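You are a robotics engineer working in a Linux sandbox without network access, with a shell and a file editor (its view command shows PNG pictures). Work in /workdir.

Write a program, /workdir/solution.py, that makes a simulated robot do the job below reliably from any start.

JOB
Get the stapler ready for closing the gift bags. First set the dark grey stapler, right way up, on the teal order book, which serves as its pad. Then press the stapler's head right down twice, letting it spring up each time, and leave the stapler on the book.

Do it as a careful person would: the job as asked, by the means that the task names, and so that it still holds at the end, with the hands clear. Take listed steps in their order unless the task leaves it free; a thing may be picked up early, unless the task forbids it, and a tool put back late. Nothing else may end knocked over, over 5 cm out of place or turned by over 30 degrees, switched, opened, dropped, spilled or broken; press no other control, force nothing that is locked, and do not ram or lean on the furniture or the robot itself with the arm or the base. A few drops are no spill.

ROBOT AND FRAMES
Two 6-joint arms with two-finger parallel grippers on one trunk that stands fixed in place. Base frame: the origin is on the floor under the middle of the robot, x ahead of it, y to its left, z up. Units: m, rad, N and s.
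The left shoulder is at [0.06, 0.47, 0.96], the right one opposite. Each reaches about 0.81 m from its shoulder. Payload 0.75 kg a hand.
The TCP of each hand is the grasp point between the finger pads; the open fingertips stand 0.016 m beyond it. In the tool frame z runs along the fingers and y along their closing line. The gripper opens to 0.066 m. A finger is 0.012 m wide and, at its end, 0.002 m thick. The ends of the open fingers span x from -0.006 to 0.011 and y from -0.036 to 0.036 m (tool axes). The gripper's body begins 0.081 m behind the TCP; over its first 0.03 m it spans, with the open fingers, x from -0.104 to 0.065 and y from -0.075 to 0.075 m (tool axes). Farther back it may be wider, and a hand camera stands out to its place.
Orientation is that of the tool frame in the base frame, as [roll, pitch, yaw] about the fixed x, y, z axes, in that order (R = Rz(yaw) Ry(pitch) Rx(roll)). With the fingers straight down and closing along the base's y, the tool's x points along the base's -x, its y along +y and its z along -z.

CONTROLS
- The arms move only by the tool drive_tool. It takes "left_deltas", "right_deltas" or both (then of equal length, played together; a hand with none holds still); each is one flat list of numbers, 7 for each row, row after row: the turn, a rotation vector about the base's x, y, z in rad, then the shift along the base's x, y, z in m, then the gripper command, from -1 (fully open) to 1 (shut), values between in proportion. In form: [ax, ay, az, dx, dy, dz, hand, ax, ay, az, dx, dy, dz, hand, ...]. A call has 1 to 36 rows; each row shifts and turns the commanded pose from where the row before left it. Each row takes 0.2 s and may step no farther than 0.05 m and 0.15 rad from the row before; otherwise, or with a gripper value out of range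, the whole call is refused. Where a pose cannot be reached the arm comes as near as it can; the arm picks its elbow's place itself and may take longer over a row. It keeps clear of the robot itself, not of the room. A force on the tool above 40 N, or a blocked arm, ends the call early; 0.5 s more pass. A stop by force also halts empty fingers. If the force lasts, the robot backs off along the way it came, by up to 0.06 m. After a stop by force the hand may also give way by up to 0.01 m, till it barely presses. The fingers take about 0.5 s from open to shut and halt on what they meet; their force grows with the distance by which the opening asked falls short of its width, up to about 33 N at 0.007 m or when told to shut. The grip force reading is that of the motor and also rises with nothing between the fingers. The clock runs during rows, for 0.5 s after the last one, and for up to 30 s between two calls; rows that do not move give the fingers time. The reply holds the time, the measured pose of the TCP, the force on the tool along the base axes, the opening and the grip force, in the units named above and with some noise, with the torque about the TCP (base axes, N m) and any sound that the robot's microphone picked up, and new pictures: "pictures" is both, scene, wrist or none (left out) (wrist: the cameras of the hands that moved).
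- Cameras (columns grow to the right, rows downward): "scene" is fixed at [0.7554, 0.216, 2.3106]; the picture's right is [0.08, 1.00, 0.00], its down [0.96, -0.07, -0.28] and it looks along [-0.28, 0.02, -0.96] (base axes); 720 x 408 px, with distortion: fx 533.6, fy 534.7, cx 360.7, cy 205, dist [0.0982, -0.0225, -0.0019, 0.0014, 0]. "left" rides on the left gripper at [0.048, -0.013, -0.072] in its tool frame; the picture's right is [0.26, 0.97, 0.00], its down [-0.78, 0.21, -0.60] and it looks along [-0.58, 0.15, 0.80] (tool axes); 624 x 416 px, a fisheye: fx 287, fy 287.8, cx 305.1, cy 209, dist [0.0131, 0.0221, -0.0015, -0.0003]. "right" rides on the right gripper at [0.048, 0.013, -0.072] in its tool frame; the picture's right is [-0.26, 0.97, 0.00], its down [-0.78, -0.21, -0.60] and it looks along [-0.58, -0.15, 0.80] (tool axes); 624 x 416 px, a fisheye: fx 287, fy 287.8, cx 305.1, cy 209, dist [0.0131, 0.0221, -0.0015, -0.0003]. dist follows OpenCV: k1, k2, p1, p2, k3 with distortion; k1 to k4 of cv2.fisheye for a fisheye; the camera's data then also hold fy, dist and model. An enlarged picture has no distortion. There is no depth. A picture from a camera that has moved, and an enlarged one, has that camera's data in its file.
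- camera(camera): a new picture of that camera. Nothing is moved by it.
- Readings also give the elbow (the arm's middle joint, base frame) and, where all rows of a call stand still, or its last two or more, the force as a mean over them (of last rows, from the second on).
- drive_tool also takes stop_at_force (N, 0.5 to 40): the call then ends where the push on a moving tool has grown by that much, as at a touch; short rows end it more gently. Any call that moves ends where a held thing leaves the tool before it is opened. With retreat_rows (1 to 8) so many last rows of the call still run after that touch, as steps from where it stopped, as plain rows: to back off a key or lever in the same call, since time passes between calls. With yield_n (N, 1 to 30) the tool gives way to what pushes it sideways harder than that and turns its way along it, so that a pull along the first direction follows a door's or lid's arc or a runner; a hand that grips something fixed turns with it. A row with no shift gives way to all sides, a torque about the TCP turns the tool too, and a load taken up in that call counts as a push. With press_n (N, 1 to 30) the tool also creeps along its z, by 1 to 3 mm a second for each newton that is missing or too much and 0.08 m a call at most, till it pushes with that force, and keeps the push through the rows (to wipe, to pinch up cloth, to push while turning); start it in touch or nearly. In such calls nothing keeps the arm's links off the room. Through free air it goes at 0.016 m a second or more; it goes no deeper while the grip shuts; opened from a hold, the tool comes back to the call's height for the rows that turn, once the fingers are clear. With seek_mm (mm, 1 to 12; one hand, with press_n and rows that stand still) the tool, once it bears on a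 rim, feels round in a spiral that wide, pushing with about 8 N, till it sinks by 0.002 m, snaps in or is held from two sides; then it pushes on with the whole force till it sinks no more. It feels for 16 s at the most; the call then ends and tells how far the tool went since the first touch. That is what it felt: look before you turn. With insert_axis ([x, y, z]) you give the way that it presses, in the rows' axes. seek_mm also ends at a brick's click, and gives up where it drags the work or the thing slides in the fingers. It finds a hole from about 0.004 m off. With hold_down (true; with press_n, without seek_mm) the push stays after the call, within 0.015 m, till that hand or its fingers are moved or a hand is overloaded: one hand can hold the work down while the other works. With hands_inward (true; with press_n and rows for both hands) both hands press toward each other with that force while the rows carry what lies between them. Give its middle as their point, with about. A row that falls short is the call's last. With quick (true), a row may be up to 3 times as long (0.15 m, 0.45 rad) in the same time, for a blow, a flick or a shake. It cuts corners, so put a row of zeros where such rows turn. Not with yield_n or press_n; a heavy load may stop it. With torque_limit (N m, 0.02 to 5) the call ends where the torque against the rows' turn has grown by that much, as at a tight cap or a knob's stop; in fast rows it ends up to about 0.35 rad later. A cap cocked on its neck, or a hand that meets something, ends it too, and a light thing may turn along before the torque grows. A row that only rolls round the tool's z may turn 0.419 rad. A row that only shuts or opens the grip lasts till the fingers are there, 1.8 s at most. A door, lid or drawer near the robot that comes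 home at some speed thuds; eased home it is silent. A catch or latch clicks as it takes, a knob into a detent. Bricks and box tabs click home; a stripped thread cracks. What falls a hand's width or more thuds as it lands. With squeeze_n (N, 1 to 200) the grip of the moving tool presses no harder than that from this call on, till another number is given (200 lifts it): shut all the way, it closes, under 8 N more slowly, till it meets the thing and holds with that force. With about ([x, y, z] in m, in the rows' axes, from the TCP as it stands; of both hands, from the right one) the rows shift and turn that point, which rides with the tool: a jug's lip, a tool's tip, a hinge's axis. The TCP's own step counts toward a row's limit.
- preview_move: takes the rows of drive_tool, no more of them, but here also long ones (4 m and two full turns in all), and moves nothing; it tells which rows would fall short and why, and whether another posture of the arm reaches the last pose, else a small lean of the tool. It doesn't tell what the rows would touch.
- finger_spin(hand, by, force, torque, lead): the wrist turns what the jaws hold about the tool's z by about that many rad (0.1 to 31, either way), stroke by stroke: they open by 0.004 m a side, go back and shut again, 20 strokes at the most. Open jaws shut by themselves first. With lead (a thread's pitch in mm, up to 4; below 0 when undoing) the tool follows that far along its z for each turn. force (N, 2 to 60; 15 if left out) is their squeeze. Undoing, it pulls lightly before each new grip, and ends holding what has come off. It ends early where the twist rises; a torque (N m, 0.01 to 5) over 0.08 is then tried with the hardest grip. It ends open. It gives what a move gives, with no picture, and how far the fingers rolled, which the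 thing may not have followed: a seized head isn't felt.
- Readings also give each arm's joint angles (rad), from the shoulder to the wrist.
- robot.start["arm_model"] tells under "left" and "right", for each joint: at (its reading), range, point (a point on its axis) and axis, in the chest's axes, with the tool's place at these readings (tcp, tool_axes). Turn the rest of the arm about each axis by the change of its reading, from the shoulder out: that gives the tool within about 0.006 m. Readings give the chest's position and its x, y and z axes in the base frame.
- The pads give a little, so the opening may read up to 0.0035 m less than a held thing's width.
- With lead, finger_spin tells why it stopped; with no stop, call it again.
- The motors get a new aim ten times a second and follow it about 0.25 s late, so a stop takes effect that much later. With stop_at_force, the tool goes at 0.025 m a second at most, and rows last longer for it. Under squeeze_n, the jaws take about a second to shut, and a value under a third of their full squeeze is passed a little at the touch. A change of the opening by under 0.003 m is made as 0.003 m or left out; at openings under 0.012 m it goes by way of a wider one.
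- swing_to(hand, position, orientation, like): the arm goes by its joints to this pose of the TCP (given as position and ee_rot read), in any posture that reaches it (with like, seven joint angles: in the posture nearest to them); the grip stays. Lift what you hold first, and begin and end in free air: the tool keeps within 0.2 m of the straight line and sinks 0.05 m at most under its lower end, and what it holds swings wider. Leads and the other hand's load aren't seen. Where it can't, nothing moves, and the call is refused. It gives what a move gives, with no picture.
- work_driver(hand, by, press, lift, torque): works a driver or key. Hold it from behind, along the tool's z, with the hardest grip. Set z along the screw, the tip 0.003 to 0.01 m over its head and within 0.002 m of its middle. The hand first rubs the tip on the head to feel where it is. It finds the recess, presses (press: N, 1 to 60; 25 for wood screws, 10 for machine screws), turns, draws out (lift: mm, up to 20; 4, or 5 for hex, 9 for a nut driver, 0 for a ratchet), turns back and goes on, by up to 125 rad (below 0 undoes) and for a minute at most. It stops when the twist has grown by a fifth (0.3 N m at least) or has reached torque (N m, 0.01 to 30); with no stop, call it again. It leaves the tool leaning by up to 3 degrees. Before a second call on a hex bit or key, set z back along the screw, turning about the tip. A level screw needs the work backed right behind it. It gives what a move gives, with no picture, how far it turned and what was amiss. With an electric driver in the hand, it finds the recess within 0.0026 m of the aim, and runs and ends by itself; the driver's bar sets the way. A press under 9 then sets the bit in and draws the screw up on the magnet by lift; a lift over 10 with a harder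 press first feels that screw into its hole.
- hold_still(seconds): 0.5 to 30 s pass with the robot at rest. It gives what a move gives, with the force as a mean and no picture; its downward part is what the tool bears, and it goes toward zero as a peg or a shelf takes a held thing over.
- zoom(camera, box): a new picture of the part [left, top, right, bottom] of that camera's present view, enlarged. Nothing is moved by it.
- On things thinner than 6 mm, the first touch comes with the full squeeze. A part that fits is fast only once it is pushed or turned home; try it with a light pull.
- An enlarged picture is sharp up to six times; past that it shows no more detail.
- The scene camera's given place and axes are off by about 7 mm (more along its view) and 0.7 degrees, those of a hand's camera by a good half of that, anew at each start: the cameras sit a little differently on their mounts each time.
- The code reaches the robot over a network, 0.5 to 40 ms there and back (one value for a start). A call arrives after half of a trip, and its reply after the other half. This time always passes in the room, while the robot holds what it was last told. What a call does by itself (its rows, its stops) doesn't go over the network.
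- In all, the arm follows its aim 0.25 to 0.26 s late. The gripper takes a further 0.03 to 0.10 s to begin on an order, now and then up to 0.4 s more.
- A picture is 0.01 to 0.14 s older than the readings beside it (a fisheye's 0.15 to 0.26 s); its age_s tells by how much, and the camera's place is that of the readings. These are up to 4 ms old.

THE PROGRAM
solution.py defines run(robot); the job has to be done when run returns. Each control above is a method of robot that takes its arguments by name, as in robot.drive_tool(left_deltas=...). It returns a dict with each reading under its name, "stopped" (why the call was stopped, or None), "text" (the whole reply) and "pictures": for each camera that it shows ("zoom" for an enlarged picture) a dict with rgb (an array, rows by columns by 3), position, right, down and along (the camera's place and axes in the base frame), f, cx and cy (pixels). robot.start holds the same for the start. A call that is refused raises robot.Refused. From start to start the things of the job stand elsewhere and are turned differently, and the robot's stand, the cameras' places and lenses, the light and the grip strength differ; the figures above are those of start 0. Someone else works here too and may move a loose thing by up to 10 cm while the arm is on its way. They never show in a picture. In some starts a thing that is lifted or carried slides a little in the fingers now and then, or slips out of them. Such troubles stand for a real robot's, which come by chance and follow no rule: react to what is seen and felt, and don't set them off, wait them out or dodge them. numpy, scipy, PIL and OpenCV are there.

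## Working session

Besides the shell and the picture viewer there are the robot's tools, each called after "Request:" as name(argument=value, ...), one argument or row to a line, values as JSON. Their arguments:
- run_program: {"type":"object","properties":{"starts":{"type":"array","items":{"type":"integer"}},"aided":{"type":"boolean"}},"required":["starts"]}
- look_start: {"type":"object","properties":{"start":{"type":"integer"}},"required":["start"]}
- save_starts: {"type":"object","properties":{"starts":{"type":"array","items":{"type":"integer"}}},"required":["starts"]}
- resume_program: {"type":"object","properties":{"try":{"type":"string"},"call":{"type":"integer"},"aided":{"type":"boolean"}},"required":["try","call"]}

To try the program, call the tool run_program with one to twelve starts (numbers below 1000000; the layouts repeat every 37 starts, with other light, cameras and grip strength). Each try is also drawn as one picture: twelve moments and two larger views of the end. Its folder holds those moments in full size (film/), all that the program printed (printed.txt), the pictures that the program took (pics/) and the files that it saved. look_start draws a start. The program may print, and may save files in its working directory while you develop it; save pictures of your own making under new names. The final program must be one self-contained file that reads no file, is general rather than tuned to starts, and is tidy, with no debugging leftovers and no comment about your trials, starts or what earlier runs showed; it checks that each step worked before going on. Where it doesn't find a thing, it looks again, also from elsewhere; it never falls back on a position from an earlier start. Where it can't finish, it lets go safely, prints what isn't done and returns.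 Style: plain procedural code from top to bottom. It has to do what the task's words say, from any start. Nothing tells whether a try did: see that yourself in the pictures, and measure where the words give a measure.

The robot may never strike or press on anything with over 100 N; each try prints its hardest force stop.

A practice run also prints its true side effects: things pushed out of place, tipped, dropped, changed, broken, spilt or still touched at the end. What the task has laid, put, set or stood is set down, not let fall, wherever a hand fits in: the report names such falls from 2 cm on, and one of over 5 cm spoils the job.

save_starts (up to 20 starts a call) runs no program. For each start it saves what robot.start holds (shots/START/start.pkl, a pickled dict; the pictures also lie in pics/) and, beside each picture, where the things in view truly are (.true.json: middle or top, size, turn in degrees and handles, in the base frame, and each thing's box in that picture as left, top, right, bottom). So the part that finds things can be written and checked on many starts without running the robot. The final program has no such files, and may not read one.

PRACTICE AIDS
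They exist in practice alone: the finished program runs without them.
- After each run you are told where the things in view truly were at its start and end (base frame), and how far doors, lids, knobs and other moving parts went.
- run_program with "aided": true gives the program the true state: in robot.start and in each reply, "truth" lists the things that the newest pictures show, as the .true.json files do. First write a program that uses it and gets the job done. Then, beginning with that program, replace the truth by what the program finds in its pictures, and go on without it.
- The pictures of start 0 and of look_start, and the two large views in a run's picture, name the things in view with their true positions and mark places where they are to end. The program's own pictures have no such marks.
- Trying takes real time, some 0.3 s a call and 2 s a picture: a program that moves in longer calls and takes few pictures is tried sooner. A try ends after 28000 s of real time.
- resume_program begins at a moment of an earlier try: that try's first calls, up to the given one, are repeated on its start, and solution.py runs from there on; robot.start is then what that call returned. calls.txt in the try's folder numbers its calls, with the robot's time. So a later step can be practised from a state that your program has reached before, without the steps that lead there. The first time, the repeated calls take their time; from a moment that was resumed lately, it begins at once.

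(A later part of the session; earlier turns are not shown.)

View /workdir/dev/v.png

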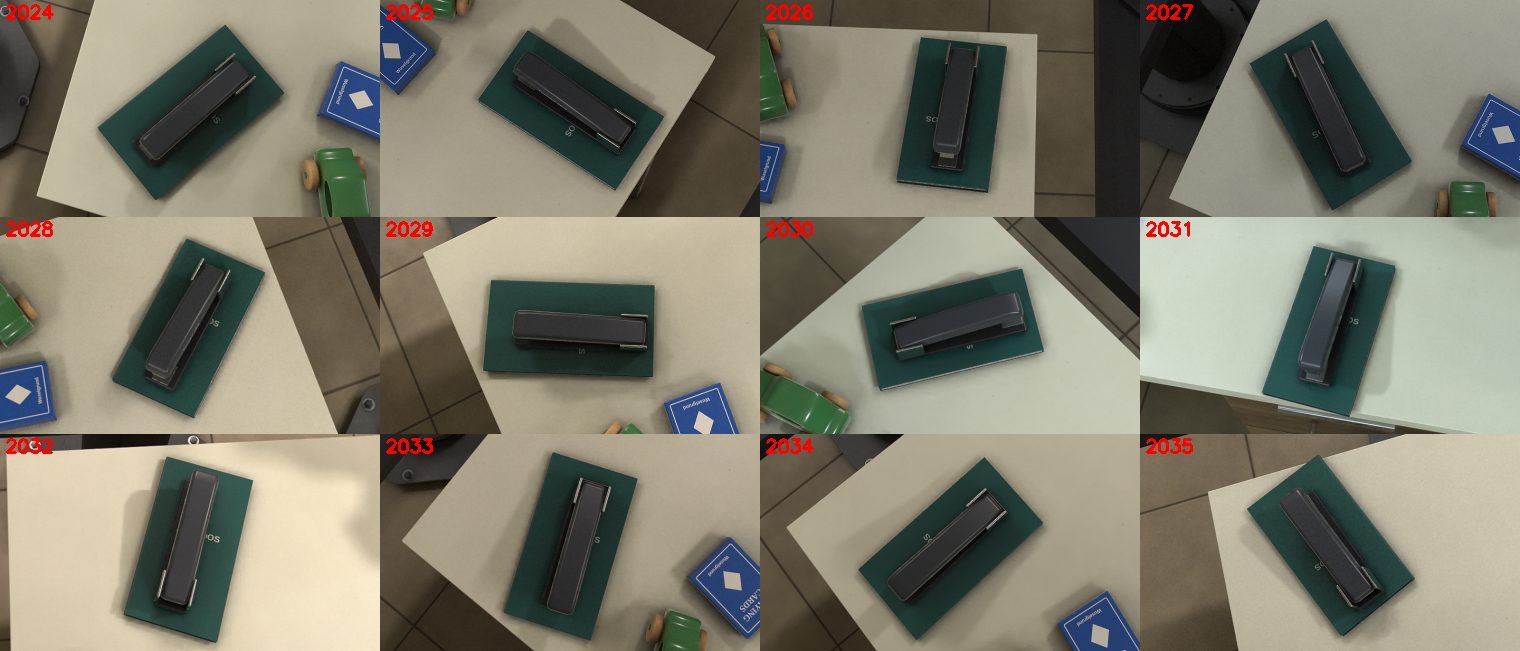

